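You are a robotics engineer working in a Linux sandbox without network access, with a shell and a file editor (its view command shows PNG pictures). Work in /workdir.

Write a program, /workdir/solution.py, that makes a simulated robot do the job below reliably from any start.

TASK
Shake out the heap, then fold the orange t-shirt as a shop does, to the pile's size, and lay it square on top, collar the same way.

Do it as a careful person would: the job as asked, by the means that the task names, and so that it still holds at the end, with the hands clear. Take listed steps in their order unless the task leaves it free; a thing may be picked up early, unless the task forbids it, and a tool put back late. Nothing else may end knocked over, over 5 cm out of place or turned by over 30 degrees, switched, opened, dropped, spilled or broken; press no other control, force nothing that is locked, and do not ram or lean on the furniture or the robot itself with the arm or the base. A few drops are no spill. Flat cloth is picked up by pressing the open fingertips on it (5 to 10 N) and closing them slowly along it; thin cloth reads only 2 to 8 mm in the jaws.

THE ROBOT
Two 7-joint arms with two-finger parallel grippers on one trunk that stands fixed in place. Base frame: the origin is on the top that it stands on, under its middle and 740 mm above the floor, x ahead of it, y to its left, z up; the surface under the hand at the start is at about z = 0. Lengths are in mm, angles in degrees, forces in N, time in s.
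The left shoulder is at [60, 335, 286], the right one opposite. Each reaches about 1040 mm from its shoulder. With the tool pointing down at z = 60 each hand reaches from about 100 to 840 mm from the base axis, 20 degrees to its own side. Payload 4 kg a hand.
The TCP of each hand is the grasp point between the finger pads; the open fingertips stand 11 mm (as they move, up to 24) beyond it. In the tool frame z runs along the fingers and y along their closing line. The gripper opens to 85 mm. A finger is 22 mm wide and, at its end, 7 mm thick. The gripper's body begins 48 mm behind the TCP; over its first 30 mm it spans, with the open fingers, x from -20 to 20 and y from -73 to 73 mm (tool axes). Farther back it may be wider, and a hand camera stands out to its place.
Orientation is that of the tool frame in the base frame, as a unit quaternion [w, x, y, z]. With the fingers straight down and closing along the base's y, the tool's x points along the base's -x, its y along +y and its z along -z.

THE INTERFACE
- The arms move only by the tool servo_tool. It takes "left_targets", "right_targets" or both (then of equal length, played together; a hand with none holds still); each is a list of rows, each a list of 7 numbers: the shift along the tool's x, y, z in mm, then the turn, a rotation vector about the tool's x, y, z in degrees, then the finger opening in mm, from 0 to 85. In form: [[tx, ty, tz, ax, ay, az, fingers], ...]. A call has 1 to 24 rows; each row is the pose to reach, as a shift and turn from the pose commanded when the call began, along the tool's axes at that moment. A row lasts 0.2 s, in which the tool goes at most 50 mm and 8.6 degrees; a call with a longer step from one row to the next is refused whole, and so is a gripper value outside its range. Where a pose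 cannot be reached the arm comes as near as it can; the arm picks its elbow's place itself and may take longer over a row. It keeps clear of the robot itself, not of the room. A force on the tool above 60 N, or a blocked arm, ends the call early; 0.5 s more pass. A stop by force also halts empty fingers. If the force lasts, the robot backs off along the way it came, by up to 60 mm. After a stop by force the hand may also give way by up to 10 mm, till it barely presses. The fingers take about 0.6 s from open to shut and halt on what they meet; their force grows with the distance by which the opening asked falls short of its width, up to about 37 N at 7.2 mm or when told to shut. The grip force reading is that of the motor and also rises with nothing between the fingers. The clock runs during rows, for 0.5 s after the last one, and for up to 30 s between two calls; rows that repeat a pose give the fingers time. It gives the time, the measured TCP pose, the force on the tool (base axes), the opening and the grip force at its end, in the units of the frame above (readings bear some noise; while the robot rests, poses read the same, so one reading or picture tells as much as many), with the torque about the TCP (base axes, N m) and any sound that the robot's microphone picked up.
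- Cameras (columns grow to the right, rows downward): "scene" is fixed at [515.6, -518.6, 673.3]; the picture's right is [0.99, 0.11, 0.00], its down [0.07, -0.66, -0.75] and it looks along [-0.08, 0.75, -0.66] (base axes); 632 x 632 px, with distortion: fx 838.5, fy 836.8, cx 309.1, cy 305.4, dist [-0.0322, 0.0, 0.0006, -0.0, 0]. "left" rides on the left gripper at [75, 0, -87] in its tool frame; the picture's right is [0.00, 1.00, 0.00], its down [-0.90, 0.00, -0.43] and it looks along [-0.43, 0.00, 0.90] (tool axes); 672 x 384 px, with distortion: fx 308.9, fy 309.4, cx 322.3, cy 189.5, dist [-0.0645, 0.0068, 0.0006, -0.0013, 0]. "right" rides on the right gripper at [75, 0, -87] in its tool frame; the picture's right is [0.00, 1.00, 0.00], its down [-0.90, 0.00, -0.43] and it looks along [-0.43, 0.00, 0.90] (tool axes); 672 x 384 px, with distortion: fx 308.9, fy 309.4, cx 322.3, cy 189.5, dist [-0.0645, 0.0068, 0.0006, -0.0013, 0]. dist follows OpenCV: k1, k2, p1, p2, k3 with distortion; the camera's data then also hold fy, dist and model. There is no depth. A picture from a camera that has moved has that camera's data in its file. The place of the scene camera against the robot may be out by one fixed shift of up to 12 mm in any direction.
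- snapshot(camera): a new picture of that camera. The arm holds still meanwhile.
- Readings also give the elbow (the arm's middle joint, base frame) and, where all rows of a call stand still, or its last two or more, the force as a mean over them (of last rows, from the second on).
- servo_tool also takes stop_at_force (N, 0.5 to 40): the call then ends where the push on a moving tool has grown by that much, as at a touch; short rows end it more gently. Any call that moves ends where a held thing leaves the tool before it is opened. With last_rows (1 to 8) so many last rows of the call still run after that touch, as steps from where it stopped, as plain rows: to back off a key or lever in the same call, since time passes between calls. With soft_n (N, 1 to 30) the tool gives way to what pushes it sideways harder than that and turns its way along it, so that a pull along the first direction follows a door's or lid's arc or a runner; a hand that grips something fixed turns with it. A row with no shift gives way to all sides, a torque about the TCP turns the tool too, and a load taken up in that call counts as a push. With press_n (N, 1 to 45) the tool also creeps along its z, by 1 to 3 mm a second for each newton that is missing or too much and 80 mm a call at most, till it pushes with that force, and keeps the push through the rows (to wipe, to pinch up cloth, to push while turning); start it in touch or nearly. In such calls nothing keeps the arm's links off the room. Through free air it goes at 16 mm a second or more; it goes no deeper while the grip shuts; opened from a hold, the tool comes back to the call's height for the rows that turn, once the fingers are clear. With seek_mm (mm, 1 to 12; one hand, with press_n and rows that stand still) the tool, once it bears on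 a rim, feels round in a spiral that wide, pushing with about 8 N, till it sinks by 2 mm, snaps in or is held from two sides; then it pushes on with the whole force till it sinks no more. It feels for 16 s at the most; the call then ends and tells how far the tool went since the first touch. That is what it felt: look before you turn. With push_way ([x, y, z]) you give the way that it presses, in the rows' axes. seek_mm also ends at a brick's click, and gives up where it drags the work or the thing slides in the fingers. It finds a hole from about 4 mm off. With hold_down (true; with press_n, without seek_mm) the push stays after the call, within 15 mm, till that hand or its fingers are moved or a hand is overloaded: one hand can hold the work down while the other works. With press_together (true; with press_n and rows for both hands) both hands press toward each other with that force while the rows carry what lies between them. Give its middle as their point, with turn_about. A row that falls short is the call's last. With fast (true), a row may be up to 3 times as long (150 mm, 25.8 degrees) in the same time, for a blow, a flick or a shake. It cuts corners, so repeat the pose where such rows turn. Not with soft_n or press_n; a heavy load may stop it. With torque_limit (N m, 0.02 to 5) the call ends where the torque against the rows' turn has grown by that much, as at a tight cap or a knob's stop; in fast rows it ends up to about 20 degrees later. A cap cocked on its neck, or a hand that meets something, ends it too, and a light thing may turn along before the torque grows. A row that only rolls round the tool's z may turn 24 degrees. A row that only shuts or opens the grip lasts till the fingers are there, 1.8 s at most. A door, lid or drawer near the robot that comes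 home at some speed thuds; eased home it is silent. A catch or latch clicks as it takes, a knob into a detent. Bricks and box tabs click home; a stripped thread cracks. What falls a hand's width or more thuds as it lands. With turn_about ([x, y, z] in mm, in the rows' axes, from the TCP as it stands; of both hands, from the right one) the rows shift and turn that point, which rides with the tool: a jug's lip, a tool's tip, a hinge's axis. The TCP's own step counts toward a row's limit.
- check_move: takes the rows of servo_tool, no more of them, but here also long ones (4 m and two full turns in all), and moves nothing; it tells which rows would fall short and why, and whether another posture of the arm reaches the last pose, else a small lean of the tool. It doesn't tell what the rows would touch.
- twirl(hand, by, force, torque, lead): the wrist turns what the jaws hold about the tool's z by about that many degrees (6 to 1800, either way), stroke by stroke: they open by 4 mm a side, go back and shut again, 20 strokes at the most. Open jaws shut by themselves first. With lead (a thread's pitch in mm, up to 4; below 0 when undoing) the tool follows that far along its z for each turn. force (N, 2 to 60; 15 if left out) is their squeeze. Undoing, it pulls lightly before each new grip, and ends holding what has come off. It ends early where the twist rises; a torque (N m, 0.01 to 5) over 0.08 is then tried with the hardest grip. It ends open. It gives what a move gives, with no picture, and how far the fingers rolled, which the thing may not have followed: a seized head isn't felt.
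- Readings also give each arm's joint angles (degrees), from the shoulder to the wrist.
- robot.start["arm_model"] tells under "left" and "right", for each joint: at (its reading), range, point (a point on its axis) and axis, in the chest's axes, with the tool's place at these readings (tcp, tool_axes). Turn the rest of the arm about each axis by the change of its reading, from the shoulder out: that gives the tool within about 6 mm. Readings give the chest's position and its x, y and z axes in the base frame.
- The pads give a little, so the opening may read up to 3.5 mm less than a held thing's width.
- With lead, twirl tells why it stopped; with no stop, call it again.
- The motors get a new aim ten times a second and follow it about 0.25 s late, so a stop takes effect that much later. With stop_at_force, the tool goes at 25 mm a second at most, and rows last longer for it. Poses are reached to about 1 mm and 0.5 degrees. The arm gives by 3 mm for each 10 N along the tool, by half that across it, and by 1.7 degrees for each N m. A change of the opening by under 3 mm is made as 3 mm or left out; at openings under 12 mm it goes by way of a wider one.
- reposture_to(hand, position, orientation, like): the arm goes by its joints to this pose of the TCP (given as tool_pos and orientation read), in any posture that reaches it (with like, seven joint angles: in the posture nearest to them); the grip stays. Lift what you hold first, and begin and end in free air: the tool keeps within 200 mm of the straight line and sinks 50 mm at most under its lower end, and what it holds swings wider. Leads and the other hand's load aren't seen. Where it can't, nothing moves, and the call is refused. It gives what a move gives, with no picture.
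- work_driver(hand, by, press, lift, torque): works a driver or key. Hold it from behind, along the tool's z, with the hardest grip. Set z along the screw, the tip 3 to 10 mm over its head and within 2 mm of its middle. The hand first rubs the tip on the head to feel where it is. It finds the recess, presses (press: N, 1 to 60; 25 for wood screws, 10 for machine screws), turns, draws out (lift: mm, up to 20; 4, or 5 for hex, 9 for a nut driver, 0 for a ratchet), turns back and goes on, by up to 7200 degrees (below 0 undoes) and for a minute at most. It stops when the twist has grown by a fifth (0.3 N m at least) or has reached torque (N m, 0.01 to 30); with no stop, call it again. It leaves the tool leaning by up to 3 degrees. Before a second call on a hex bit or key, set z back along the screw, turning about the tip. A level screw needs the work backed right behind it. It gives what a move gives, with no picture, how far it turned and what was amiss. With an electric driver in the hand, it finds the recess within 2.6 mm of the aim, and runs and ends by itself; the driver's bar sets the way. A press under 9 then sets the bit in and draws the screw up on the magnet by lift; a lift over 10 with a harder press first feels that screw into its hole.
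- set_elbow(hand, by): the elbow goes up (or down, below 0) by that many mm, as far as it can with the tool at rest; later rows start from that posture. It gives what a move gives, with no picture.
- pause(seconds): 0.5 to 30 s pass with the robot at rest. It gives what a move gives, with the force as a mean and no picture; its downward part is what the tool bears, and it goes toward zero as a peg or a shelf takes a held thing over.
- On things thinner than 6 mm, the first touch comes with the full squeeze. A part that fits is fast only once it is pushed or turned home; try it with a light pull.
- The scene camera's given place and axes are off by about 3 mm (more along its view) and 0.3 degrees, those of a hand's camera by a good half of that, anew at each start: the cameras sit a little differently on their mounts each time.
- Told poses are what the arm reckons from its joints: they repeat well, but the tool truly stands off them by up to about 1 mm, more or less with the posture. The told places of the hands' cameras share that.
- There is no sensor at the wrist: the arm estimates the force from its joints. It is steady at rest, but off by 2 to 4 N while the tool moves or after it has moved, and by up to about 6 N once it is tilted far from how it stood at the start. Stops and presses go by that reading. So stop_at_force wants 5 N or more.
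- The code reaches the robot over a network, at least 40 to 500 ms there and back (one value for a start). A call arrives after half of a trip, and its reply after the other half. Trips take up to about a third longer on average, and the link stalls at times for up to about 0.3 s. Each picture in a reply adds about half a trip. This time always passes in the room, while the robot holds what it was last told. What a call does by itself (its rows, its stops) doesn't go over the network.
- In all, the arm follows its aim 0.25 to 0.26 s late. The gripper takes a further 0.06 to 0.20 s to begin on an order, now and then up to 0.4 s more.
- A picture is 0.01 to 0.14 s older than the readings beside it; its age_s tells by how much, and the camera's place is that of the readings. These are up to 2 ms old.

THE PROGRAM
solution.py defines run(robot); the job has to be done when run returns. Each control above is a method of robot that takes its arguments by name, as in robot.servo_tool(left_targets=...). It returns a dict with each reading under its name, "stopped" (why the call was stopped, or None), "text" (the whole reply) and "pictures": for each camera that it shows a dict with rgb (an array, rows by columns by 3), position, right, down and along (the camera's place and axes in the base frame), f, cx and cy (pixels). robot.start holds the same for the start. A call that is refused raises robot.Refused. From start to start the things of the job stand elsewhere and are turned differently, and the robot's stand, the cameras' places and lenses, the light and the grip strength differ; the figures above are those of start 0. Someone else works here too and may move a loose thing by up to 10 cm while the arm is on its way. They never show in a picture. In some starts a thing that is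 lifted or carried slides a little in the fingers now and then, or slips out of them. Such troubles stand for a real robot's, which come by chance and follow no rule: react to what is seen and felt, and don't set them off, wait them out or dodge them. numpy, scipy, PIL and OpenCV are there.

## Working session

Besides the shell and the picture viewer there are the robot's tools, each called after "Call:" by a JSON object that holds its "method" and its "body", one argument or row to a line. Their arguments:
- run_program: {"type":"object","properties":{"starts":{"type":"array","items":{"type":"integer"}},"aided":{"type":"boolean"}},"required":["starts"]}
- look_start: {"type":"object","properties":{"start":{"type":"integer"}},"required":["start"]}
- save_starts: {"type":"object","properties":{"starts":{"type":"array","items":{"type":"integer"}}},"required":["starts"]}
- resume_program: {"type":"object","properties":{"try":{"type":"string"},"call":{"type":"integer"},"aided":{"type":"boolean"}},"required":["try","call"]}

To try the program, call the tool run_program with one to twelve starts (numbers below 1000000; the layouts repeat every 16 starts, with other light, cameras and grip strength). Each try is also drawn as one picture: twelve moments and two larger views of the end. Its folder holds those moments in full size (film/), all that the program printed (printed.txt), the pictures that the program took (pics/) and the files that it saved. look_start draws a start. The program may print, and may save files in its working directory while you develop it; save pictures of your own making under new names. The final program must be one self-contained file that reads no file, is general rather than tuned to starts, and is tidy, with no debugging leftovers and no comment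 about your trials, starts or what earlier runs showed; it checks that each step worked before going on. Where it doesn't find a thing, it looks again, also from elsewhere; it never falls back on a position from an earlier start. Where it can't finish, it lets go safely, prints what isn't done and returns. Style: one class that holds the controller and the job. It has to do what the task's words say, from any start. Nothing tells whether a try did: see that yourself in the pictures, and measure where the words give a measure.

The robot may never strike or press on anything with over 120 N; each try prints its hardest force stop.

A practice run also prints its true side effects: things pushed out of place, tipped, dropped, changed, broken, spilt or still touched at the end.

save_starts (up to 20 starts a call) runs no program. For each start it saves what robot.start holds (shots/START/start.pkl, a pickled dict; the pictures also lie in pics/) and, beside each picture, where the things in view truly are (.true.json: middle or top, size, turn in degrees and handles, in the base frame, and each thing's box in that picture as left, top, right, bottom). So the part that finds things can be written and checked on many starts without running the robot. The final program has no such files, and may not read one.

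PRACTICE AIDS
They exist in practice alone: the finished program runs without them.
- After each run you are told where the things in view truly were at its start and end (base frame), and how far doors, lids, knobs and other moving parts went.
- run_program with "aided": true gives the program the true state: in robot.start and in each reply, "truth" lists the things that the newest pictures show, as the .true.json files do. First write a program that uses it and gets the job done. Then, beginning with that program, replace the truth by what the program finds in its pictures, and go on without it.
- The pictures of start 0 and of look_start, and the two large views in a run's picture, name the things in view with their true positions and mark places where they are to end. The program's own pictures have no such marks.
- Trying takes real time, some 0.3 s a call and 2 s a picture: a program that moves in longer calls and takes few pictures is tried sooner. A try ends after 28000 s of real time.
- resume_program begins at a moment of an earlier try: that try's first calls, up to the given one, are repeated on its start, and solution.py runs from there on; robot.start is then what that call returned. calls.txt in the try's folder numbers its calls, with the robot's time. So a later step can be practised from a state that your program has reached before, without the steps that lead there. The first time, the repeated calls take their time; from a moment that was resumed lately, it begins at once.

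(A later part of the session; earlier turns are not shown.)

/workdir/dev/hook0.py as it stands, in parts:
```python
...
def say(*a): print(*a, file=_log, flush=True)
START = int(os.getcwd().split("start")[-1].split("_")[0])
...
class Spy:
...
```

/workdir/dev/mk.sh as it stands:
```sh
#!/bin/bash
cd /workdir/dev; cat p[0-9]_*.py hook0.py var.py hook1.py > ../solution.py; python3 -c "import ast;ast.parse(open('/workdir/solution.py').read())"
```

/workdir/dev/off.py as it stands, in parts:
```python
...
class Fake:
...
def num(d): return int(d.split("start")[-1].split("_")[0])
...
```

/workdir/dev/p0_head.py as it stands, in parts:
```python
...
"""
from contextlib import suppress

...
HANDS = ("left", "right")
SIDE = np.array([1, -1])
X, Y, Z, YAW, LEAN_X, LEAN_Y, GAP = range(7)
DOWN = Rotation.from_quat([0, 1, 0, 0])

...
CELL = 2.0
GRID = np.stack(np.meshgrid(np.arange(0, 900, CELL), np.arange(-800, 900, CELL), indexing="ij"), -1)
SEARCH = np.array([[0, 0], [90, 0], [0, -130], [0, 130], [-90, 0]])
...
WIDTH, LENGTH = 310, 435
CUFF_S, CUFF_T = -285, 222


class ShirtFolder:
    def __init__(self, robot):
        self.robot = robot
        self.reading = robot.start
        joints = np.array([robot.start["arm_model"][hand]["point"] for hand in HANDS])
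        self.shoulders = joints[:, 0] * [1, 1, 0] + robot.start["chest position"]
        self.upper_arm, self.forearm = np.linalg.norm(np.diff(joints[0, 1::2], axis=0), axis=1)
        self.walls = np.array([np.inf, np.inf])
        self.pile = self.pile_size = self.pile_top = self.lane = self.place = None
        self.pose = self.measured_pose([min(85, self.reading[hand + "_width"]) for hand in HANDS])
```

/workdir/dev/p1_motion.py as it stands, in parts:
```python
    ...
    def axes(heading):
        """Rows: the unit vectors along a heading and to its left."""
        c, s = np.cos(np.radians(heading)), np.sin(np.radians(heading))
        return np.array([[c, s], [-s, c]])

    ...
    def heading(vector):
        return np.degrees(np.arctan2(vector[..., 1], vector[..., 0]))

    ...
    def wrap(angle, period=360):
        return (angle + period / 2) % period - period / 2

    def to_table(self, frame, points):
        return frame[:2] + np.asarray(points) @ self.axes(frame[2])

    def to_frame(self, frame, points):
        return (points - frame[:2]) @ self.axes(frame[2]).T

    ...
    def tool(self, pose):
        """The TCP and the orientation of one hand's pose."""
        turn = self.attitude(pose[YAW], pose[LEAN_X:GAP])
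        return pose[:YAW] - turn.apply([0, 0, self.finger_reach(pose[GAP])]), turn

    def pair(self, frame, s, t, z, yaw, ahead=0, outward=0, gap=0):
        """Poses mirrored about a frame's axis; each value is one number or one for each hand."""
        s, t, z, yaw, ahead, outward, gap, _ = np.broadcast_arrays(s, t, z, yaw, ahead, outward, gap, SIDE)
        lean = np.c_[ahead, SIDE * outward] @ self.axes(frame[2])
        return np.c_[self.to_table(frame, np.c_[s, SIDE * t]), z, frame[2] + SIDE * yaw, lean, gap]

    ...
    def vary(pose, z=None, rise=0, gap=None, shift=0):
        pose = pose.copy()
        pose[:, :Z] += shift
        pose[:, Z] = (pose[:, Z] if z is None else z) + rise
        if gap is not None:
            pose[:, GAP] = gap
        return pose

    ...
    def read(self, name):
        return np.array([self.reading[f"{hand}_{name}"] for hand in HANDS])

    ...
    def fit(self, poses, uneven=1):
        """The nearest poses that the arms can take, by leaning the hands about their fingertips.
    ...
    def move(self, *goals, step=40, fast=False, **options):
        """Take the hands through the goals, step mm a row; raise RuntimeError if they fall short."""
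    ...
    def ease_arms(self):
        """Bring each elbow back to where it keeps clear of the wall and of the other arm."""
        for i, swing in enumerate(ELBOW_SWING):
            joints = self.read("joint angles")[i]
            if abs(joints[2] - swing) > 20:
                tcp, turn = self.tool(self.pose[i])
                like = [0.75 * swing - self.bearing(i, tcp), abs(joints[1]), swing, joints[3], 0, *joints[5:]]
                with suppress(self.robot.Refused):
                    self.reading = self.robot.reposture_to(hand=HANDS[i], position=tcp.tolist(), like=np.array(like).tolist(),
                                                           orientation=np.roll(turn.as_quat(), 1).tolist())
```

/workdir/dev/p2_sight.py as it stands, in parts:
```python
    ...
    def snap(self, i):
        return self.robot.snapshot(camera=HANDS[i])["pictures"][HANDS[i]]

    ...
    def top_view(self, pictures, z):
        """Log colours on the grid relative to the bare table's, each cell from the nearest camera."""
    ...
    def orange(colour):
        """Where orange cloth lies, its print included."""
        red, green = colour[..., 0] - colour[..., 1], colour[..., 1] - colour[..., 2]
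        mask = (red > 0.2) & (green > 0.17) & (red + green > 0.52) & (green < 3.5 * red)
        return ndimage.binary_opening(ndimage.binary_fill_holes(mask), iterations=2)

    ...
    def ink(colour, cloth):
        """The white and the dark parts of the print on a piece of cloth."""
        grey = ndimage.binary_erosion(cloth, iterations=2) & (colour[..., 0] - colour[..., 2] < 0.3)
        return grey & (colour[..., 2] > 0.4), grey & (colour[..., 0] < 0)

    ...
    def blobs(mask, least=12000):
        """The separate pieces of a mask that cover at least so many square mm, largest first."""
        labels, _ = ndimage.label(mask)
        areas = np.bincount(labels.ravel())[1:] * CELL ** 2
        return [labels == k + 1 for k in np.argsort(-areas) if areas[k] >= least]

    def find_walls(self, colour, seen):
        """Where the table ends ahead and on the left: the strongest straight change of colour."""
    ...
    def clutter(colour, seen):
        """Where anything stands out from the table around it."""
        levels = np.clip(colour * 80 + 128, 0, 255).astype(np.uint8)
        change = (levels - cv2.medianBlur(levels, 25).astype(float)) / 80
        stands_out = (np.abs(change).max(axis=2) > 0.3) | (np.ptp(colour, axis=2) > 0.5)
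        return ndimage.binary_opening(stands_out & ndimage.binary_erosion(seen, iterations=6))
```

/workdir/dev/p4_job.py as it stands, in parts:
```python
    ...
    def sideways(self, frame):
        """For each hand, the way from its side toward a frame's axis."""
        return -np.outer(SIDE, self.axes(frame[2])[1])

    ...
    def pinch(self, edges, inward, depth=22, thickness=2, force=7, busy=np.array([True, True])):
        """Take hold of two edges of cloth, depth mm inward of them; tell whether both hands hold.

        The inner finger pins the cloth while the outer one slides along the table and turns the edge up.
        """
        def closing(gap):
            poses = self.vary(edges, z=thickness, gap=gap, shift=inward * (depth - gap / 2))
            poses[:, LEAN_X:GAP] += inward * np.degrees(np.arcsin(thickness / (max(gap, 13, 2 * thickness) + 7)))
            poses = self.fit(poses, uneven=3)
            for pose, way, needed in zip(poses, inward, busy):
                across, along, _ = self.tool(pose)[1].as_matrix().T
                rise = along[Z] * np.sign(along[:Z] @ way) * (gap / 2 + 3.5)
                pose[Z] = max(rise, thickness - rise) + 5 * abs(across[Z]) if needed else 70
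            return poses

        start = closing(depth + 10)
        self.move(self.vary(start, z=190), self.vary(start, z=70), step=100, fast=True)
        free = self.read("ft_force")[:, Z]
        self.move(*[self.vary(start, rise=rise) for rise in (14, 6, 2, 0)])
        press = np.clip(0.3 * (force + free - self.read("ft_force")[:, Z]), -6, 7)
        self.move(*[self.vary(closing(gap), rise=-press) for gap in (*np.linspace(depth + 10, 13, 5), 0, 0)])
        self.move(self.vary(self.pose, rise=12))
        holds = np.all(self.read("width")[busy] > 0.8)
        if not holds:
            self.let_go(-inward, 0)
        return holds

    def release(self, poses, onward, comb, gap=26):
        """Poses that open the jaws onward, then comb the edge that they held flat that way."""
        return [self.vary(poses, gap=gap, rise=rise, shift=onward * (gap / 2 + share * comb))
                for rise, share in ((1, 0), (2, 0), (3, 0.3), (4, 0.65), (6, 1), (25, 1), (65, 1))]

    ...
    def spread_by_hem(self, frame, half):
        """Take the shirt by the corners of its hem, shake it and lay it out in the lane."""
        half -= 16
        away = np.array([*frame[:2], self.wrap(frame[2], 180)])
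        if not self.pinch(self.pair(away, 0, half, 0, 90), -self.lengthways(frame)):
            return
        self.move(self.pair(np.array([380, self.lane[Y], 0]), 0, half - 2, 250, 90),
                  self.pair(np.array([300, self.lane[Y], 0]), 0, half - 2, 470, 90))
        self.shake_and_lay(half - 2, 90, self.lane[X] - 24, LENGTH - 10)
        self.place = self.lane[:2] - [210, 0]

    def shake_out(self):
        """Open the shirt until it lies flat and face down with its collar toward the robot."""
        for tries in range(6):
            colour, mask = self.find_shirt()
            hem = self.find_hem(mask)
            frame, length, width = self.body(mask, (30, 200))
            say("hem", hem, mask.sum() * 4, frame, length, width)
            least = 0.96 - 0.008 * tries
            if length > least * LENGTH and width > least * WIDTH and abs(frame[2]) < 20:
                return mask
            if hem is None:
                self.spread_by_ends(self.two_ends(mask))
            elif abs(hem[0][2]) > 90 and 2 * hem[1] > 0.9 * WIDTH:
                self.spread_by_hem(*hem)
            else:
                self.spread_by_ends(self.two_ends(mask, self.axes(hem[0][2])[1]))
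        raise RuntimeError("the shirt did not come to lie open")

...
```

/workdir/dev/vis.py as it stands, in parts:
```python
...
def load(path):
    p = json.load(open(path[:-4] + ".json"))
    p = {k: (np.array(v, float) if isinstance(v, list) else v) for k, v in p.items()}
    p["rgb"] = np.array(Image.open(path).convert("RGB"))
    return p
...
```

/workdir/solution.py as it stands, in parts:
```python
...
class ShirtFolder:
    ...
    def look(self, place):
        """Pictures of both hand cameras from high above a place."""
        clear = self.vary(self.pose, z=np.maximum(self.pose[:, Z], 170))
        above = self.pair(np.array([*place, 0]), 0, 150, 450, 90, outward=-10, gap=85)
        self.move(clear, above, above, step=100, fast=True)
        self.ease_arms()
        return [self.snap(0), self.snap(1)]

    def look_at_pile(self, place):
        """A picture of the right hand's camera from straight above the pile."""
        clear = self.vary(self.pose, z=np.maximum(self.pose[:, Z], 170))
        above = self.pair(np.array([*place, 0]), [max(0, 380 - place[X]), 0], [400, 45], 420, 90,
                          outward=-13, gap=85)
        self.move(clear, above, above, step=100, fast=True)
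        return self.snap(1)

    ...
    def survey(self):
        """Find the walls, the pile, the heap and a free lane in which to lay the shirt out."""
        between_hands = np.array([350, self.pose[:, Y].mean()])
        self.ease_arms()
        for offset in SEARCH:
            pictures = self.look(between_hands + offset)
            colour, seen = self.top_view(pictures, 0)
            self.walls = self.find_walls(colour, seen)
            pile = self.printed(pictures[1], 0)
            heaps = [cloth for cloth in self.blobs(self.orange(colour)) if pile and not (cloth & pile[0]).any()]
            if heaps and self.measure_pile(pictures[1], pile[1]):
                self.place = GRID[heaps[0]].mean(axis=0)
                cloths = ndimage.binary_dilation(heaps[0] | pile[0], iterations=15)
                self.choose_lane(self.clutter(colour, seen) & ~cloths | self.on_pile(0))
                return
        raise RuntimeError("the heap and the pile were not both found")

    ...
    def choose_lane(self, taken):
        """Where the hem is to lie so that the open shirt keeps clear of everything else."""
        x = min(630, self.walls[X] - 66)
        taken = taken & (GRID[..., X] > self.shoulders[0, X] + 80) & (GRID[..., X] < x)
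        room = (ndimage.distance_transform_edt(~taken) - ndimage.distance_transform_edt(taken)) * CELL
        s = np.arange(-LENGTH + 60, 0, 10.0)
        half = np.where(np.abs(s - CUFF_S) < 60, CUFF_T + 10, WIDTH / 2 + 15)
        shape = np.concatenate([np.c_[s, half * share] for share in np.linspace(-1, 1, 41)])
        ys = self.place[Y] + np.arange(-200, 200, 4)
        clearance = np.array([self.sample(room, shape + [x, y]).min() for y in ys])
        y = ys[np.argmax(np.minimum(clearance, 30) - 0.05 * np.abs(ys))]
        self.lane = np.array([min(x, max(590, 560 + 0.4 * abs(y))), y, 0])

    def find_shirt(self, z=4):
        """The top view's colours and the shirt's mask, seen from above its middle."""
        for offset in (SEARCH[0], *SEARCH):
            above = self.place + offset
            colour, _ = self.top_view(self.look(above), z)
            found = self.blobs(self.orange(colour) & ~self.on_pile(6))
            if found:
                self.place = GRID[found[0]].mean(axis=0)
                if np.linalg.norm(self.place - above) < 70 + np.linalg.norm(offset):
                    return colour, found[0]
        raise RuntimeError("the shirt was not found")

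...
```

View /tmp/v.png

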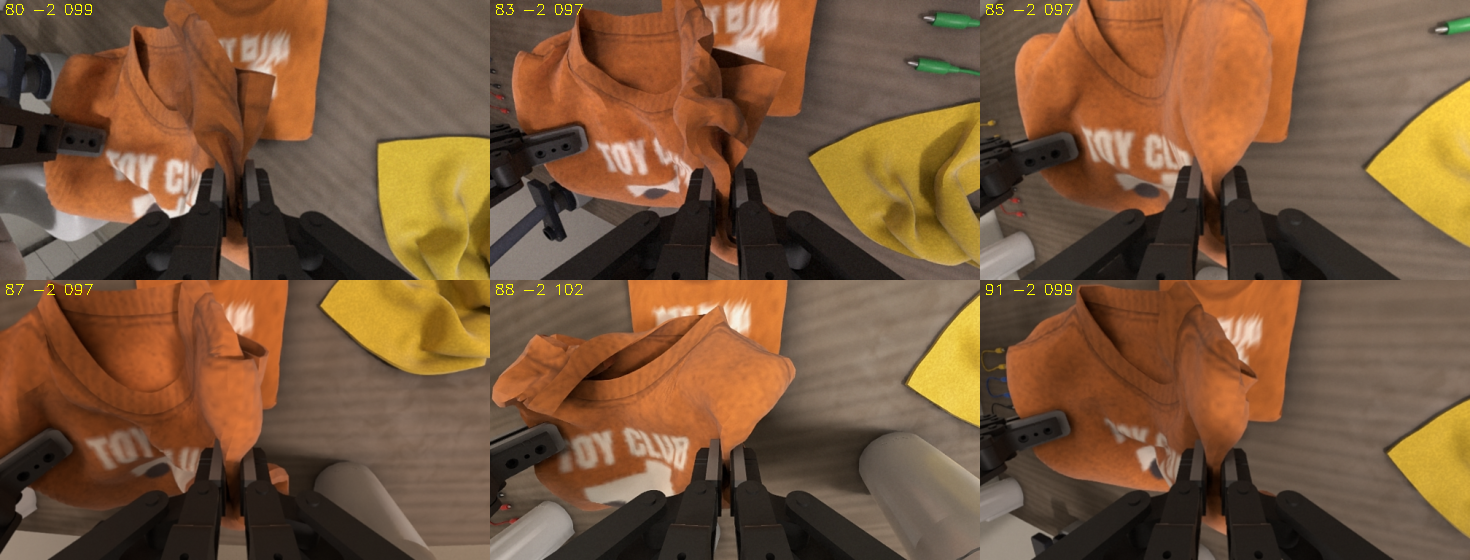

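```bash
cd /workdir/dev && mkdir -p old/015 && cp p*.py hook*.py var.py old/015/ && python - <<'E'
import re
h=open('p0_head.py').read()
h=h.replace('''SIDE = np.array([1, -1])
''','''SIDE = np.array([1, -1])
BOTH = np.array([True, True])
''')
h=h.replace('''CUFF_S, CUFF_T = -285, 222
''','''CUFF_S, CUFF_T = -285, 222

# How often the whole job, the spreading and any other step are tried.
ROUNDS, SPREADS, TRIES = 3, 10, 3
''')
h=h.replace('''        self.pile = self.pile_size = self.pile_top = self.lane = self.place = None
''','''        self.pile = self.pile_size = self.lane = self.place = self.colour = None
        self.pile_top = 0
        self.shirt = np.zeros(GRID.shape[:2], bool)
''')
open('p0_head.py','w').write(h)
m=open('p1_motion.py').read()
m+='''    def hover(self, poses):
        """Take the empty hands up and over to poses high above the table."""
        try:
            self.move(self.vary(self.pose, z=np.maximum(self.pose[:, Z], 170)), poses, poses, step=100, fast=True)
        except RuntimeError:
            self.ease_arms()
            self.move(poses, poses)
        self.ease_arms()

'''
open('p1_motion.py','w').write(m)
E
cat > p3_find.py <<'E'
    # ---- Finding things ----

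    def look(self, place):
        """Pictures of both hand cameras from high above a place."""
        self.hover(self.pair(np.array([*place, 0]), 0, 150, 450, 90, outward=-10, gap=85))
        return [self.snap(0), self.snap(1)]

    def look_at_pile(self, place):
        """A picture of the right hand's camera from straight above the pile."""
        ahead = [max(0, 380 - place[X]), 0]
        self.hover(self.pair(np.array([*place, 0]), ahead, [400, 45], 420, 90, outward=-13, gap=85))
        return self.snap(1)

    @staticmethod
    def sample(values, points):
        cells = np.round((points - GRID[0, 0]) / CELL).astype(int)
        cells = np.clip(cells, 0, np.array(values.shape[:2]) - 1)
        return values[cells[..., 0], cells[..., 1]]

    def on_pile(self, margin):
        return np.all(np.abs(self.to_frame(self.pile, GRID)) < self.pile_size / 2 + margin, axis=2)

    def print_frame(self, colour, cloth):
        """The middle of the print on a piece of cloth and its heading toward the collar, if it shows."""
        white, dark = self.ink(colour, cloth)
        if white.sum() * CELL ** 2 < 1500 or not dark.any():
            return None
        middle = GRID[white].mean(axis=0)
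        return np.array([*middle, self.heading(middle - GRID[dark].mean(axis=0))])

    def printed(self, picture, z):
        """The piece of cloth, apart from where the shirt last lay, that shows the most print; and the print."""
        colour, _ = self.top_view([picture], z)
        pieces = [cloth for cloth in self.blobs(self.orange(colour)) if not np.any(cloth & self.shirt)]
        if not pieces:
            return None, None
        cloth = max(pieces, key=lambda piece: self.ink(colour, piece)[0].sum())
        return cloth, self.print_frame(colour, cloth)

    def survey(self):
        """Find the walls, the pile, the heap and a free lane in which to lay the shirt out."""
        between_hands = np.array([350, self.pose[:, Y].mean()])
        self.ease_arms()
        for offset in SEARCH:
            pictures = self.look(between_hands + offset)
            colour, seen = self.top_view(pictures, 0)
            self.walls = self.find_walls(colour, seen)
            pile, mark = self.printed(pictures[1], 0)
            if mark is None:
                continue
            heaps = [cloth for cloth in self.blobs(self.orange(colour)) if not np.any(cloth & pile)]
            if heaps:
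                self.find_pile(mark[:2], pictures[1])
                self.place = GRID[heaps[0]].mean(axis=0)
                cloths = ndimage.binary_dilation(heaps[0] | pile, iterations=15)
                self.choose_lane(self.clutter(colour, seen) & ~cloths | self.on_pile(0))
                return
        raise RuntimeError("the heap and the pile were not both found")

    def print_height(self, pictures):
        """The height of a print above the table, from its parallax in two pictures."""
        marks = [self.printed(picture, 0)[1][:2] for picture in pictures]
        slants = [(p["position"][:Z] - mark) / p["position"][Z] for p, mark in zip(pictures, marks)]
        parallax = slants[0] - slants[1]
        return (marks[1] - marks[0]) @ parallax / (parallax @ parallax)

    def find_pile(self, place, from_afar=None):
        """The pile's frame, heading toward the collar, and size; given a picture from afar, also its height."""
        for offset in SEARCH:
            above = self.look_at_pile(place + offset)
            if from_afar and self.printed(above, 0)[1] is not None:
                self.pile_top = self.print_height([from_afar, above]) + 4
            cloth, mark = self.printed(above, 0.7 * self.pile_top)
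            if mark is not None:
                centre, _, angle = cv2.minAreaRect(GRID[cloth].astype(np.float32))
                self.pile = np.array([*centre, mark[2] + self.wrap(angle - mark[2], 90)])
                self.pile_size = np.ptp(self.to_frame(self.pile, GRID[cloth]), axis=0) + CELL
                return
        raise RuntimeError("the pile was not found")

    def choose_lane(self, taken):
        """Where the hem is to lie so that the open shirt keeps clear of everything else."""
        x = min(630, self.walls[X] - 66)
        taken = taken & (GRID[..., X] > self.shoulders[0, X] + 80) & (GRID[..., X] < x)
        room = (ndimage.distance_transform_edt(~taken) - ndimage.distance_transform_edt(taken)) * CELL
        s = np.arange(-LENGTH + 60, 0, 10.0)
        half = np.where(np.abs(s - CUFF_S) < 60, CUFF_T + 10, WIDTH / 2 + 15)
        shape = np.concatenate([np.c_[s, half * share] for share in np.linspace(-1, 1, 41)])
        ys = self.place[Y] + np.arange(-200, 200, 4)
        clearance = np.array([self.sample(room, shape + [x, y]).min() for y in ys])
        y = ys[np.argmax(np.minimum(clearance, 30) - 0.05 * np.abs(ys))]
        self.lane = np.array([min(x, max(590, 560 + 0.4 * abs(y))), y, 0])

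    def find_shirt(self):
        """Map the shirt from above its middle."""
        for offset in (SEARCH[0], *SEARCH):
            above = self.place + offset
            self.colour, _ = self.top_view(self.look(above), 6)
            found = self.blobs(self.orange(self.colour) & ~self.on_pile(6))
            if found:
                self.shirt, self.place = found[0], GRID[found[0]].mean(axis=0)
                if np.linalg.norm(self.place - above) < 70 + np.linalg.norm(offset):
                    return
        raise RuntimeError("the shirt was not found")

    # ---- The shirt's shape ----

    def tip(self, way):
        """A grip just inside the outermost point of the shirt along a way, clear of the pile."""
        points = GRID[self.shirt & ~self.on_pile(25)]
        along = points @ way / np.linalg.norm(way)
        return points[along > along.max() - 25].mean(axis=0)

    def two_ends(self, way=None):
        """Grips at both ends of the shirt along a way, else along its longest one."""
        if way is None:
            hull = cv2.convexHull(GRID[self.shirt].astype(np.float32))[:, 0]
            way = max((hull[:, None] - hull).reshape(-1, 2), key=np.linalg.norm)
        return [self.tip(way), self.tip(-way)]

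    def triangle(self):
        """The tip that lies farthest aside of the two ends, the end nearer to it and the other end."""
        ends = self.two_ends()
        aside = self.axes(self.heading(ends[0] - ends[1]))[1]
        apex = max(self.two_ends(aside), key=lambda tip: abs((tip - ends[0]) @ aside))
        return apex, *sorted(ends, key=lambda end: np.linalg.norm(end - apex))

    def corners(self):
        """The points at which the outline turns sharply outward."""
        outlines, _ = cv2.findContours(self.shirt.astype(np.uint8), cv2.RETR_EXTERNAL, cv2.CHAIN_APPROX_NONE)
        columns, rows = max(outlines, key=len)[:, 0].T
        cover = cv2.GaussianBlur(self.shirt.astype(np.float32), (0, 0), 16 / CELL)[rows, columns]
        return GRID[rows, columns][(cover < 0.43) & (cover == ndimage.minimum_filter1d(cover, 31, mode="wrap"))]

    def find_hem(self):
        """The frame, heading outward, and half the span of a square-cornered end as wide as the body."""
        best, hem = 0.85, (None, 0)
        for left, right in permutations(self.corners(), 2):
            half = np.linalg.norm(left - right) / 2
            if not 0.72 < 2 * half / WIDTH < 1.1:
                continue
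            frame = np.array([*(left + right) / 2, self.wrap(self.heading(left - right) - 90)])
            fits = []
            for beyond in (-18, 18):
                rim = [np.linspace([beyond, -half + 20], [beyond, half - 20], 20)]
                rim += [np.linspace([-20, t], [-140, t], 10) for t in SIDE * (WIDTH / 2 - 4 + 2 * beyond)]
                fits.append(self.sample(self.shirt, self.to_table(frame, np.concatenate(rim))) == (beyond < 0))
            if np.mean(fits) > best:
                best, hem = np.mean(fits), (frame, half)
        return hem

    def face_up(self):
        return self.ink(self.colour, self.shirt)[0].sum() * CELL ** 2 > 600

    def extent(self, origin, heading):
        """How far the shirt reaches from a point along a heading."""
        points = self.to_frame(np.array([*origin, heading]), GRID[self.shirt])
        return points[np.abs(points[:, 1]) < 4, 0].max(initial=0)

    def edges(self, frame, s):
        """How far the shirt reaches to the left and to the right of a frame's axis at s."""
        return np.array([self.extent(self.to_table(frame, [at, 0]), frame[2] + 90 * side)
                         for at, side in np.broadcast(s, SIDE)])

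    def body(self, stretch):
        """The frame at the far end, midway between the sides along a stretch; the length and the width."""
        frame = np.array([*self.place, 0])
        for _ in range(3):
            along = self.to_frame(frame, GRID[self.shirt])[:, 0]
            end = np.percentile(along, 98) + 0.018 * np.ptp(along)
            back = np.linspace(30, stretch, 20)
            edges = np.array([self.edges(frame, end - s) for s in back])
            slope, offset = np.polyfit(-back, edges @ SIDE / 2, 1)
            frame = np.array([*self.to_table(frame, [end, offset]), frame[2] + np.degrees(np.arctan(slope))])
        return frame, end - along.min(), np.median(edges.sum(axis=1))

    def outermost(self, frame, stretch, line):
        """For each side, the s along a stretch at which the shirt stands out most beyond a line."""
        s, t = self.to_frame(frame, GRID[self.shirt]).T
        places = []
        for side in SIDE:
            beyond = np.where((s > stretch[0]) & (s < stretch[1]), side * t, 0) - line
            places.append(s[beyond > beyond.max() - np.clip(beyond.max() / 2, 4, 35)].mean())
        return np.array(places)

    def box(self, frame):
        """The middle and the size of the shirt in a frame."""
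        points = self.to_frame(frame, GRID[self.shirt])
        return (points.min(axis=0) + points.max(axis=0)) / 2, np.ptp(points, axis=0)

E
sed -i 's/^from contextlib import suppress/from contextlib import suppress\nfrom itertools import permutations/' p0_head.py
cat > p4_hand.py <<'E'
    # ---- Handling cloth ----

    def sideways(self, frame):
        """For each hand, the way from its side toward a frame's axis."""
        return -np.outer(SIDE, self.axes(frame[2])[1])

    def lengthways(self, frame):
        return np.tile(self.axes(frame[2])[0], (2, 1))

    def holding(self, least=0.8):
        return (self.pose[:, GAP] == 0) & (self.read("width") > least)

    def pinch(self, edges, inward, depth=22, thickness=2, force=8, busy=BOTH):
        """The busy hands take hold of edges of cloth, depth mm inward of them.

        The inner finger pins the cloth while the outer one slides along beneath and turns the edge up.
        """
        def closing(gap):
            poses = self.vary(edges, gap=gap, shift=inward * (depth - gap / 2))
            poses[:, LEAN_X:GAP] += inward * np.degrees(np.arcsin(thickness / (max(gap, 13, 2 * thickness) + 7)))
            poses = self.fit(poses, uneven=3)
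            for pose, way, needed in zip(poses, inward, busy):
                across, along, _ = self.tool(pose)[1].as_matrix().T
                rise = along[Z] * np.sign(along[:Z] @ way) * (gap / 2 + 3.5)
                pose[Z] += max(rise, thickness - rise) + 5 * abs(across[Z]) if needed else 100
            return poses

        start = closing(depth + 10)
        self.move(self.vary(start, rise=185), self.vary(start, rise=65), step=100, fast=True)
        free = self.read("ft_force")[:, Z]
        self.move(*[self.vary(start, rise=rise) for rise in (14, 6, 2, 0)])
        press = np.clip(0.3 * (force + free - self.read("ft_force")[:, Z]), -6, 7)
        self.move(*[self.vary(closing(gap), rise=-press) for gap in (*np.linspace(depth + 10, 13, 5), 0, 0)])
        self.move(self.vary(self.pose, rise=12))
        if not self.holding(0.52 * thickness)[busy].all():
            self.let_go(-inward, 8)
            raise RuntimeError("the cloth was missed")

    def release(self, poses, onward, comb, gap=26):
        """Poses that open the jaws onward, then comb the edge that they held flat that way."""
        return [self.vary(poses, gap=gap, rise=rise, shift=onward * (gap / 2 + share * comb))
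                for rise, share in ((1, 0), (2, 0), (3, 0.3), (4, 0.65), (6, 1), (25, 1), (65, 1))]

    def let_go(self, onward, comb):
        self.move(*self.release(self.pose, onward, comb))

    def shake_and_lay(self, poses, end, drop):
        """Shake the shirt, which hangs drop mm, then lay it along the lane, the hands ending at x = end."""
        def hands(x, z):
            return self.vary(poses, z=np.where(busy, z, max(z, 170)), shift=[x, self.lane[Y]] - middle)

        busy = self.holding()
        if not busy.any():
            raise RuntimeError("the shirt slipped")
        middle = poses[busy, :Z].mean(axis=0)
        first = max(end + 40 - drop, 125)
        self.place = np.array([end + 40 - drop / 2, self.lane[Y]])
        self.move(*[hands(max(first, 300), z) for z in (480, 425, 495, 425, 495, 495)], step=140, fast=True)
        self.move(hands(first, drop + 45), hands(first, drop), hands(first + 15, drop - 40), hands(end - 20, 50),
                  hands(end, 16), step=35)
        self.let_go(self.lengthways(self.lane), 25)

    def bring_back(self):
        """Lift the shirt clear by whatever is held of it and lay it in the lane."""
        shift = [300, self.lane[Y]] - self.pose[self.holding(), :Z].mean(axis=0)
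        self.move(self.vary(self.pose, z=480), self.vary(self.pose, z=480, shift=shift))
        self.shake_and_lay(self.pose, self.lane[X] - 14, LENGTH - 10)

    def put_down(self):
        """After a mishap, leave the shirt on the table and free the hands."""
        with suppress(RuntimeError):
            if np.any(self.pose[self.holding(), Z] > 120):
                self.bring_back()
        with suppress(RuntimeError):
            low = np.where(self.holding(), np.minimum(self.pose[:, Z], self.pile_top + 40), self.pose[:, Z])
            self.move(self.vary(self.pose, z=low))
        self.move(self.vary(self.pose, gap=30), self.vary(self.pose, gap=30), self.vary(self.pose, gap=30, rise=50))

    def spread_by_ends(self, *ends):
        """Take the shirt by two ends, draw them apart till it is taut, shake it and lay it out."""
        right, left = sorted(ends, key=lambda end: end[Y])
        frame = np.array([*(left + right) / 2, self.heading(left - right) - 90])
        half = np.linalg.norm(left - right) / 2
        self.pinch(self.pair(frame, 0, half + 6, 0, 0, outward=min(0, (half - 110) / 2)), self.sideways(frame))
        aloft = np.array([300, self.lane[Y], 0])
        half = max(half - 16, 85)
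        self.move(self.vary(self.pose, z=160), self.pair(aloft, 0, half, 440, 0))
        with suppress(RuntimeError):
            for reach, step in ((CUFF_T - 35, 5), (CUFF_T + 10, 3)):
                self.move(self.pair(aloft, 0, max(half, reach), 440, 0), step=step, stop_at_force=6)
        slack = self.pair(aloft, 0, np.ptp(self.pose[:, Y]) / 2 - 10, 440, 0)
        self.shake_and_lay(slack, min(self.walls[X] - 80, 620), 370)

    def spread_by_hem(self, hem, half, facing):
        """Take the shirt by the corners of its hem, shake it and lay it out in the lane."""
        self.pinch(self.pair(np.array([*hem[:2], facing]), 0, half - 16, 0, 90), -self.lengthways(hem))
        aloft = self.pair(np.array([300, self.lane[Y], 0]), 0, half - 18, 470, 90)
        self.move(self.vary(aloft, z=250, shift=[80, 0]), aloft)
        self.shake_and_lay(aloft, self.lane[X] - 24, LENGTH - 10)

    def spread(self, tried):
        """Shake the shirt by the two points that bring it nearer to lying open, face down, hem away."""
        hem, half = self.find_hem()
        apex, near, far = self.triangle()
        say("hem", hem, half, self.face_up(), self.shirt.sum() * 4, self.body(200))
        if hem is None:
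            pairs = [self.two_ends(), self.two_ends(np.array([0, 1])), (apex, far)]
            ends = pairs[tried % 3]
            self.spread_by_ends(*(ends if np.linalg.norm(ends[0] - ends[1]) > 140 else pairs[0]))
            return
        facing = self.wrap(hem[2] + 180 * self.face_up())
        if abs(facing) > 115:
            self.spread_by_ends(apex, near)
        elif abs(hem[2]) > 60 and 2 * half > 0.9 * WIDTH:
            self.spread_by_hem(hem, half, facing)
        else:
            self.spread_by_ends(*self.two_ends(self.axes(hem[2])[1]))

    def unfold(self, collar, floor=0):
        """Lift the shirt with one hand at a frame that heads out of its collar, so that it falls open."""
        facing = np.array([*collar[:2], self.wrap(collar[2], 180)])
        self.pinch(self.pair(facing, 0, [280, 0], floor, 90), -self.lengthways(collar), busy=SIDE < 0)
        self.bring_back()

    def turn_flaps(self, frame, s, busy, line, height, slant, tried):
        """One busy hand after the other carries the edge at s over its fold line and lets go."""
        depth = 19 + 5 * tried
        t = np.where(busy, self.edges(frame, s), CUFF_T)
        self.pinch(self.pair(frame, s, t, 0, 180), self.sideways(frame), depth, force=8 + 2 * tried, busy=busy)
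        cuffs = (s < CUFF_S + 60) & (t > line + 60)
        t = np.where(cuffs, np.maximum(t, CUFF_T - 12), t) - depth
        if cuffs.any():
            self.move(self.pair(frame, s, t, np.where(busy, 12, 110), 180), step=10)
        for i in np.flatnonzero(busy):
            arc = [self.pair(frame, s + slant * share, line + (t - line) * np.cos(np.pi * share),
                             8 + (height - 8) * share + 0.75 * (t - line) * np.sin(np.pi * share), 180)
                   for share in np.linspace(0, 1, 4 + int((t[i] - line) / 20))[1:]]
            arc += self.release(arc[-1], self.sideways(frame), OPT["fcomb"])
            arc.append(self.pair(frame, s, 190, 110, 180, gap=26))
            self.move(*[np.where(np.c_[SIDE] == SIDE[i], poses, self.pose) for poses in arc], step=44)

    def turn_collar(self, frame, length, tried):
        """Take both shoulders and carry them over to the hem."""
        inside = self.pair(frame, 75 - length, 25, 0, 45, ahead=-13, outward=-13)
        headings = frame[2] + 135 * SIDE
        outward = self.axes(headings)[0].T
        reach = np.array([[self.extent(pose[:Z], heading)] for pose, heading in zip(inside, headings)])
        self.pinch(self.vary(inside, shift=outward * reach), -outward, OPT["sdepth"] + 4 * tried, 3, 8 + 2 * tried)
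        s, t = self.to_frame(frame, self.pose[:, :Z]).T
        crease = (min(OPT["over"], self.walls[X] - 15 - frame[X]) - length) / 2
        self.move(*[self.pair(frame, crease - (crease - s) * np.cos(np.pi * share), SIDE * t,
                              3 + OPT["zl"] * share + OPT["arc"] * (crease - s) * np.sin(np.pi * share),
                              45 + 90 * share, -14, -min(28, 14 + 36 * share))
                    for share in np.linspace(0, 1, 15)[1:]], step=46)
        self.place = self.to_table(frame, [-100, 0])
        self.let_go(self.axes(frame[2] + 45 * SIDE)[0].T, OPT["comb"])

    def carry_to_pile(self, frame, t):
        """Scoop the folded shirt up by its sides, t from the frame's axis, and drape it onto the pile."""
        def hands(base, back, z, pitch=OPT["pitch"]):
            return self.pair(base, s - back, t, z, 180, pitch, -24)

        middle, size = self.box(frame)
        s, hang = middle[0] + size[0] / 2 - OPT["d"], size[0] - OPT["d"] - 3
        depth = np.clip(np.max(self.edges(frame, s) - t), 25, 70)
        self.pinch(self.pair(frame, s, t + depth, 0, 180), self.sideways(frame), depth, 9, 10)
        goal = np.array([*self.to_table(self.pile, [OPT["fwd"], 0] - middle), self.pile[2]])
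        top, back = self.pile_top, OPT["back"] * hang
        self.move(hands(frame, 25, 70), hands(frame, hang / 2, top + hang + 30), step=30)
        self.move(hands(goal, 80, top + hang + 30), hands(goal, back, top + hang + 15), step=35)
        if not self.holding().all():
            raise RuntimeError("the folded shirt slipped")
        self.move(hands(goal, back, top + 0.85 * hang), hands(goal, 0.2 * back, top + 50),
                  hands(goal, 0, top + 20, 0), step=25)
        self.let_go(-self.sideways(goal), OPT["pcomb"])

E
cat > p5_job.py <<'E'
    # ---- The job ----

    def attempt(self, action, *arguments):
        """Do one piece of handling and tell whether it went through; if not, put the shirt down."""
        try:
            action(*arguments)
        except RuntimeError as trouble:
            say(f"Interrupted: {trouble}")
            self.put_down()
            return False
        return True

    def shake_out(self, first):
        """Spread the shirt till it lies flat and face down, collar toward the robot; give its hem's frame."""
        for tried in range(SPREADS + 1):
            frame, length, width = self.body(200)
            least = max(0.96 - 0.008 * tried, 0.92)
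            if length > least * LENGTH and least < width / WIDTH < 1.1 and abs(frame[2]) < 20 and not self.face_up():
                say("open", frame, length, width)
                return frame
            if tried == SPREADS:
                raise RuntimeError("the shirt did not come to lie open")
            self.attempt(self.spread, first + tried)
            self.find_shirt()

    def fold_in(self, frame, stretch, line, height, slant):
        """Fold whatever stands out beyond the lines on both sides along a stretch onto the back."""
        for tried in range(TRIES + 1):
            s = self.outermost(frame, stretch, line)
            busy = self.edges(frame, s) > line + 36
            say("flap", s, self.edges(frame, s))
            if not busy.any():
                return
            if tried == TRIES:
                raise RuntimeError("a side did not stay folded")
            self.attempt(self.turn_flaps, frame, s, busy, line, height, slant, tried)
            self.find_shirt()

    def fold_half(self):
        """Fold the collar over to the hem; give the hem's frame and the lower half's edges."""
        frame, length, width = self.body(350)
        lower = self.edges(frame, -70)
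        say("strip", frame, length, width, [self.edges(frame, -s).round().tolist() for s in (20, 100, 200, 300, 360)])
        for tried in range(TRIES):
            self.attempt(self.turn_collar, frame, length, tried)
            self.find_shirt()
            if self.face_up():
                return frame, lower
            frame, length, _ = self.body(350)
        raise RuntimeError("the collar did not come over to the hem")

    def stack(self, frame, lower):
        """Lay the folded shirt on the pile; give the place that its print is to have there."""
        for tried in range(TRIES):
            middle, size = self.box(frame)
            mark = self.print_frame(self.colour, self.shirt)
            say("packet", np.array([*self.to_table(frame, middle), frame[2]]), size, middle, mark)
            if mark is None or np.abs(size - self.pile_size).max() > 40:
                raise RuntimeError("the folded shirt is not of the pile's shape")
            self.find_pile(self.pile[:2])
            if self.attempt(self.carry_to_pile, frame, np.maximum(lower - OPT["bite"] - 6 * tried, 45)):
                return self.to_frame(frame, mark[:2]) - middle
            self.find_shirt()
        raise RuntimeError("the folded shirt could not be carried")

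    def lies_square(self, due):
        """Whether the shirt keeps within the pile's edges, its print upright and where it is due."""
        cloth, mark = self.printed(self.look_at_pile(self.pile[:2]), self.pile_top + 15)
        if mark is None:
            return False
        beyond = np.max(np.abs(self.to_frame(self.pile, GRID[cloth])) - self.pile_size / 2)
        off = np.abs(self.to_frame(self.pile, mark[:2]) - due).max()
        say("final", beyond, self.to_frame(self.pile, mark[:2]) - due, self.wrap(mark[2] - self.pile[2]))
        return max(beyond, off) < 25 and abs(self.wrap(mark[2] - self.pile[2])) < 25

    def collar(self):
        """Where the collar of a half-folded shirt is likely to be: beyond the print, else toward the robot."""
        mark = self.print_frame(self.colour, self.shirt)
        frame = np.array([*self.place, 180 if mark is None else mark[2]])
        return np.array([*self.to_table(frame, [self.extent(self.place, frame[2]), 0]), frame[2]])

    def work(self):
        self.survey()
        say("survey", self.walls, self.pile, self.pile_size, self.pile_top, self.lane)
        stacked = False
        for done in range(ROUNDS):
            if stacked:
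                collar = np.array([*self.to_table(self.pile, [self.pile_size[0] / 2 - 18, 0]), self.pile[2]])
                self.attempt(self.unfold, collar, self.pile_top + 3)
            elif done:
                self.attempt(self.unfold, self.collar())
            stacked = False
            self.find_shirt()
            try:
                frame = self.shake_out(min(done, 1))
                line = self.pile_size[1] / 2
                self.fold_in(frame, (-76, -64), line + OPT["dH"], 10, 0)
                self.fold_in(frame, (-LENGTH, -150), line + OPT["dF"], 16, OPT["ds"])
                if OPT["redo"] == "strip" and not done: raise RuntimeError("test")
                half = self.fold_half()
                if OPT["redo"] == "packet" and not done: raise RuntimeError("test")
                due = self.stack(*half)
                stacked = True
                if self.lies_square(due) and (OPT["redo"] != "pile" or done):
                    say("DONE")
                    return
            except RuntimeError as trouble:
                say(f"Starting over: {trouble}")
            if OPT["redo"] is None: return
E
rm p4_job.py
cat > hook1.py <<'E'
OPT = dict(dH=-8, dF=-15, ds=-15, over=22, zl=28, arc=0.7, sdepth=22, d=88, bite=30, fwd=6, comb=18, fcomb=15, pcomb=15, pitch=12, back=0.85, redo=None)
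def run(robot):
    OPT.update(VARIANTS.get(START, {})); say(OPT)
    np.set_printoptions(precision=1, suppress=True, legacy="1.25")
    try: ShirtFolder(Spy(robot)).work()
    except Exception: say(traceback.format_exc()[-900:])
E
cat > var.py <<'E'
VARIANTS = {
 96: dict(), 97: dict(), 98: dict(arc=0.5), 99: dict(arc=0.5), 100: dict(ds=15), 101: dict(ds=15),
 102: dict(sdepth=32), 103: dict(sdepth=32), 104: dict(), 105: dict(), 106: dict(dH=-5, dF=-19), 108: dict(dH=-5, dF=-19)}
E
cat > dry.py <<'E'
from off import *
import off, time
np.set_printoptions(precision=1, suppress=True, legacy="1.25")
off.say = print
exec(open("/workdir/dev/hook1.py").read().split("def run")[0]); off.OPT = OPT
run = sys.argv[1] if len(sys.argv) > 1 else "015_start80"
for a in sys.argv[2:]: k, v = a.split("="); OPT[k] = v if v.isalpha() else eval(v)
class Dry(Fake):
    def __init__(s):
        Fake.__init__(s, num(run)); s.t = 0
        P = [x for x in sorted(glob.glob(f"/workdir/runs/{run}/pics/*.png")) if "/000_" not in x and "scene" not in x]
        if run < "016": P[-2] = P[2]
        s.pics = P + P[3:] * 3
    def snapshot(s, camera): return {"pictures": {camera: load(s.pics.pop(0))}} if camera != "scene" else None
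    def reposture_to(s, **k): return s.start
    def servo_tool(s, left_targets, right_targets, fast=False, **k):
        for rows in (left_targets, right_targets):
            r = np.vstack([np.zeros(7), rows]); R = Rotation.from_rotvec(r[:, 3:6], degrees=True)
            assert np.linalg.norm(np.diff(r[:, :3], axis=0), axis=1).max() <= 50 * (3 if fast else 1)
            assert np.degrees((R[:-1].inv() * R[1:]).magnitude()).max() <= 8.6 * (3 if fast else 1)
        s.t += 0.2 * len(rows) + 0.7
        return dict(s.start, left_width=max(7, left_targets[-1][6]), right_width=max(7, right_targets[-1][6]))
d = Dry(); f = ShirtFolder(d); t = time.time()
f.work(); print("sim", d.t, "cpu", time.time() - t)
E
python dry.py 015_start80 redo=pile; bash mk.sh
```

```text
survey [692. 484.] [ 264.7 -358.2   31.4] [224.7 187.3] 40.049821432078225 [590.   14.2   0. ]
hem None 0 False 27916 (array([ 651.6, -110.6,  -42.5]), 213.1000169581122, 132.54419254193076)
hem [372.   27.  169.5] 153.57408635573907 False 94500 (array([655. , -29.2, -16.4]), 302.01969503544996, 371.80867843894305)
hem None 0 False 104908 (array([586.9,   8.9,  -0.9]), 432.3534689238214, 185.02375364007662)
hem None 0 False 27916 (array([ 651.6, -110.6,  -42.5]), 213.1000169581122, 132.54419254193076)
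hem [372.   27.  169.5] 153.57408635573907 False 94500 (array([655. , -29.2, -16.4]), 302.01969503544996, 371.80867843894305)
hem None 0 False 104908 (array([586.9,   8.9,  -0.9]), 432.3534689238214, 185.02375364007662)
hem None 0 False 27916 (array([ 651.6, -110.6,  -42.5]), 213.1000169581122, 132.54419254193076)
hem [372.   27.  169.5] 153.57408635573907 False 94500 (array([655. , -29.2, -16.4]), 302.01969503544996, 371.80867843894305)
hem None 0 False 104908 (array([586.9,   8.9,  -0.9]), 432.3534689238214, 185.02375364007662)
hem None 0 False 27916 (array([ 651.6, -110.6,  -42.5]), 213.1000169581122, 132.54419254193076)
Starting over: the shirt did not come to lie open
open [587.1  12.2  -0.7] 440.64509204447427 298.0377998382646
flap [-69.6 -70.5] [147.1 149. ]
flap [-68.3 -69.4] [87.1 91. ]
flap [-288.4 -294.6] [206.5 193.6]
flap [-274.4 -252.4] [90.7 91.1]
strip [590.2  11.4  -1.1] 435.35755327351796 178.15383482527255 [[88.0, 90.0], [83.0, 87.0], [89.0, 89.0], [89.0, 91.0], [90.0, 86.0]]
packet [502.3  16.1  -1.1] [229.2 205.6] [-88.    3.1] [479.   16.6   4.6]
final 12.910671770281027 [ 4.1 -2.3] -3.338813541546699
DONE
sim 408.9999999999998 cpu 24.69493079185486
```

```bash
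cd /workdir/dev && python stage.py 015 hem:1 4
```

```text
(no output)
```

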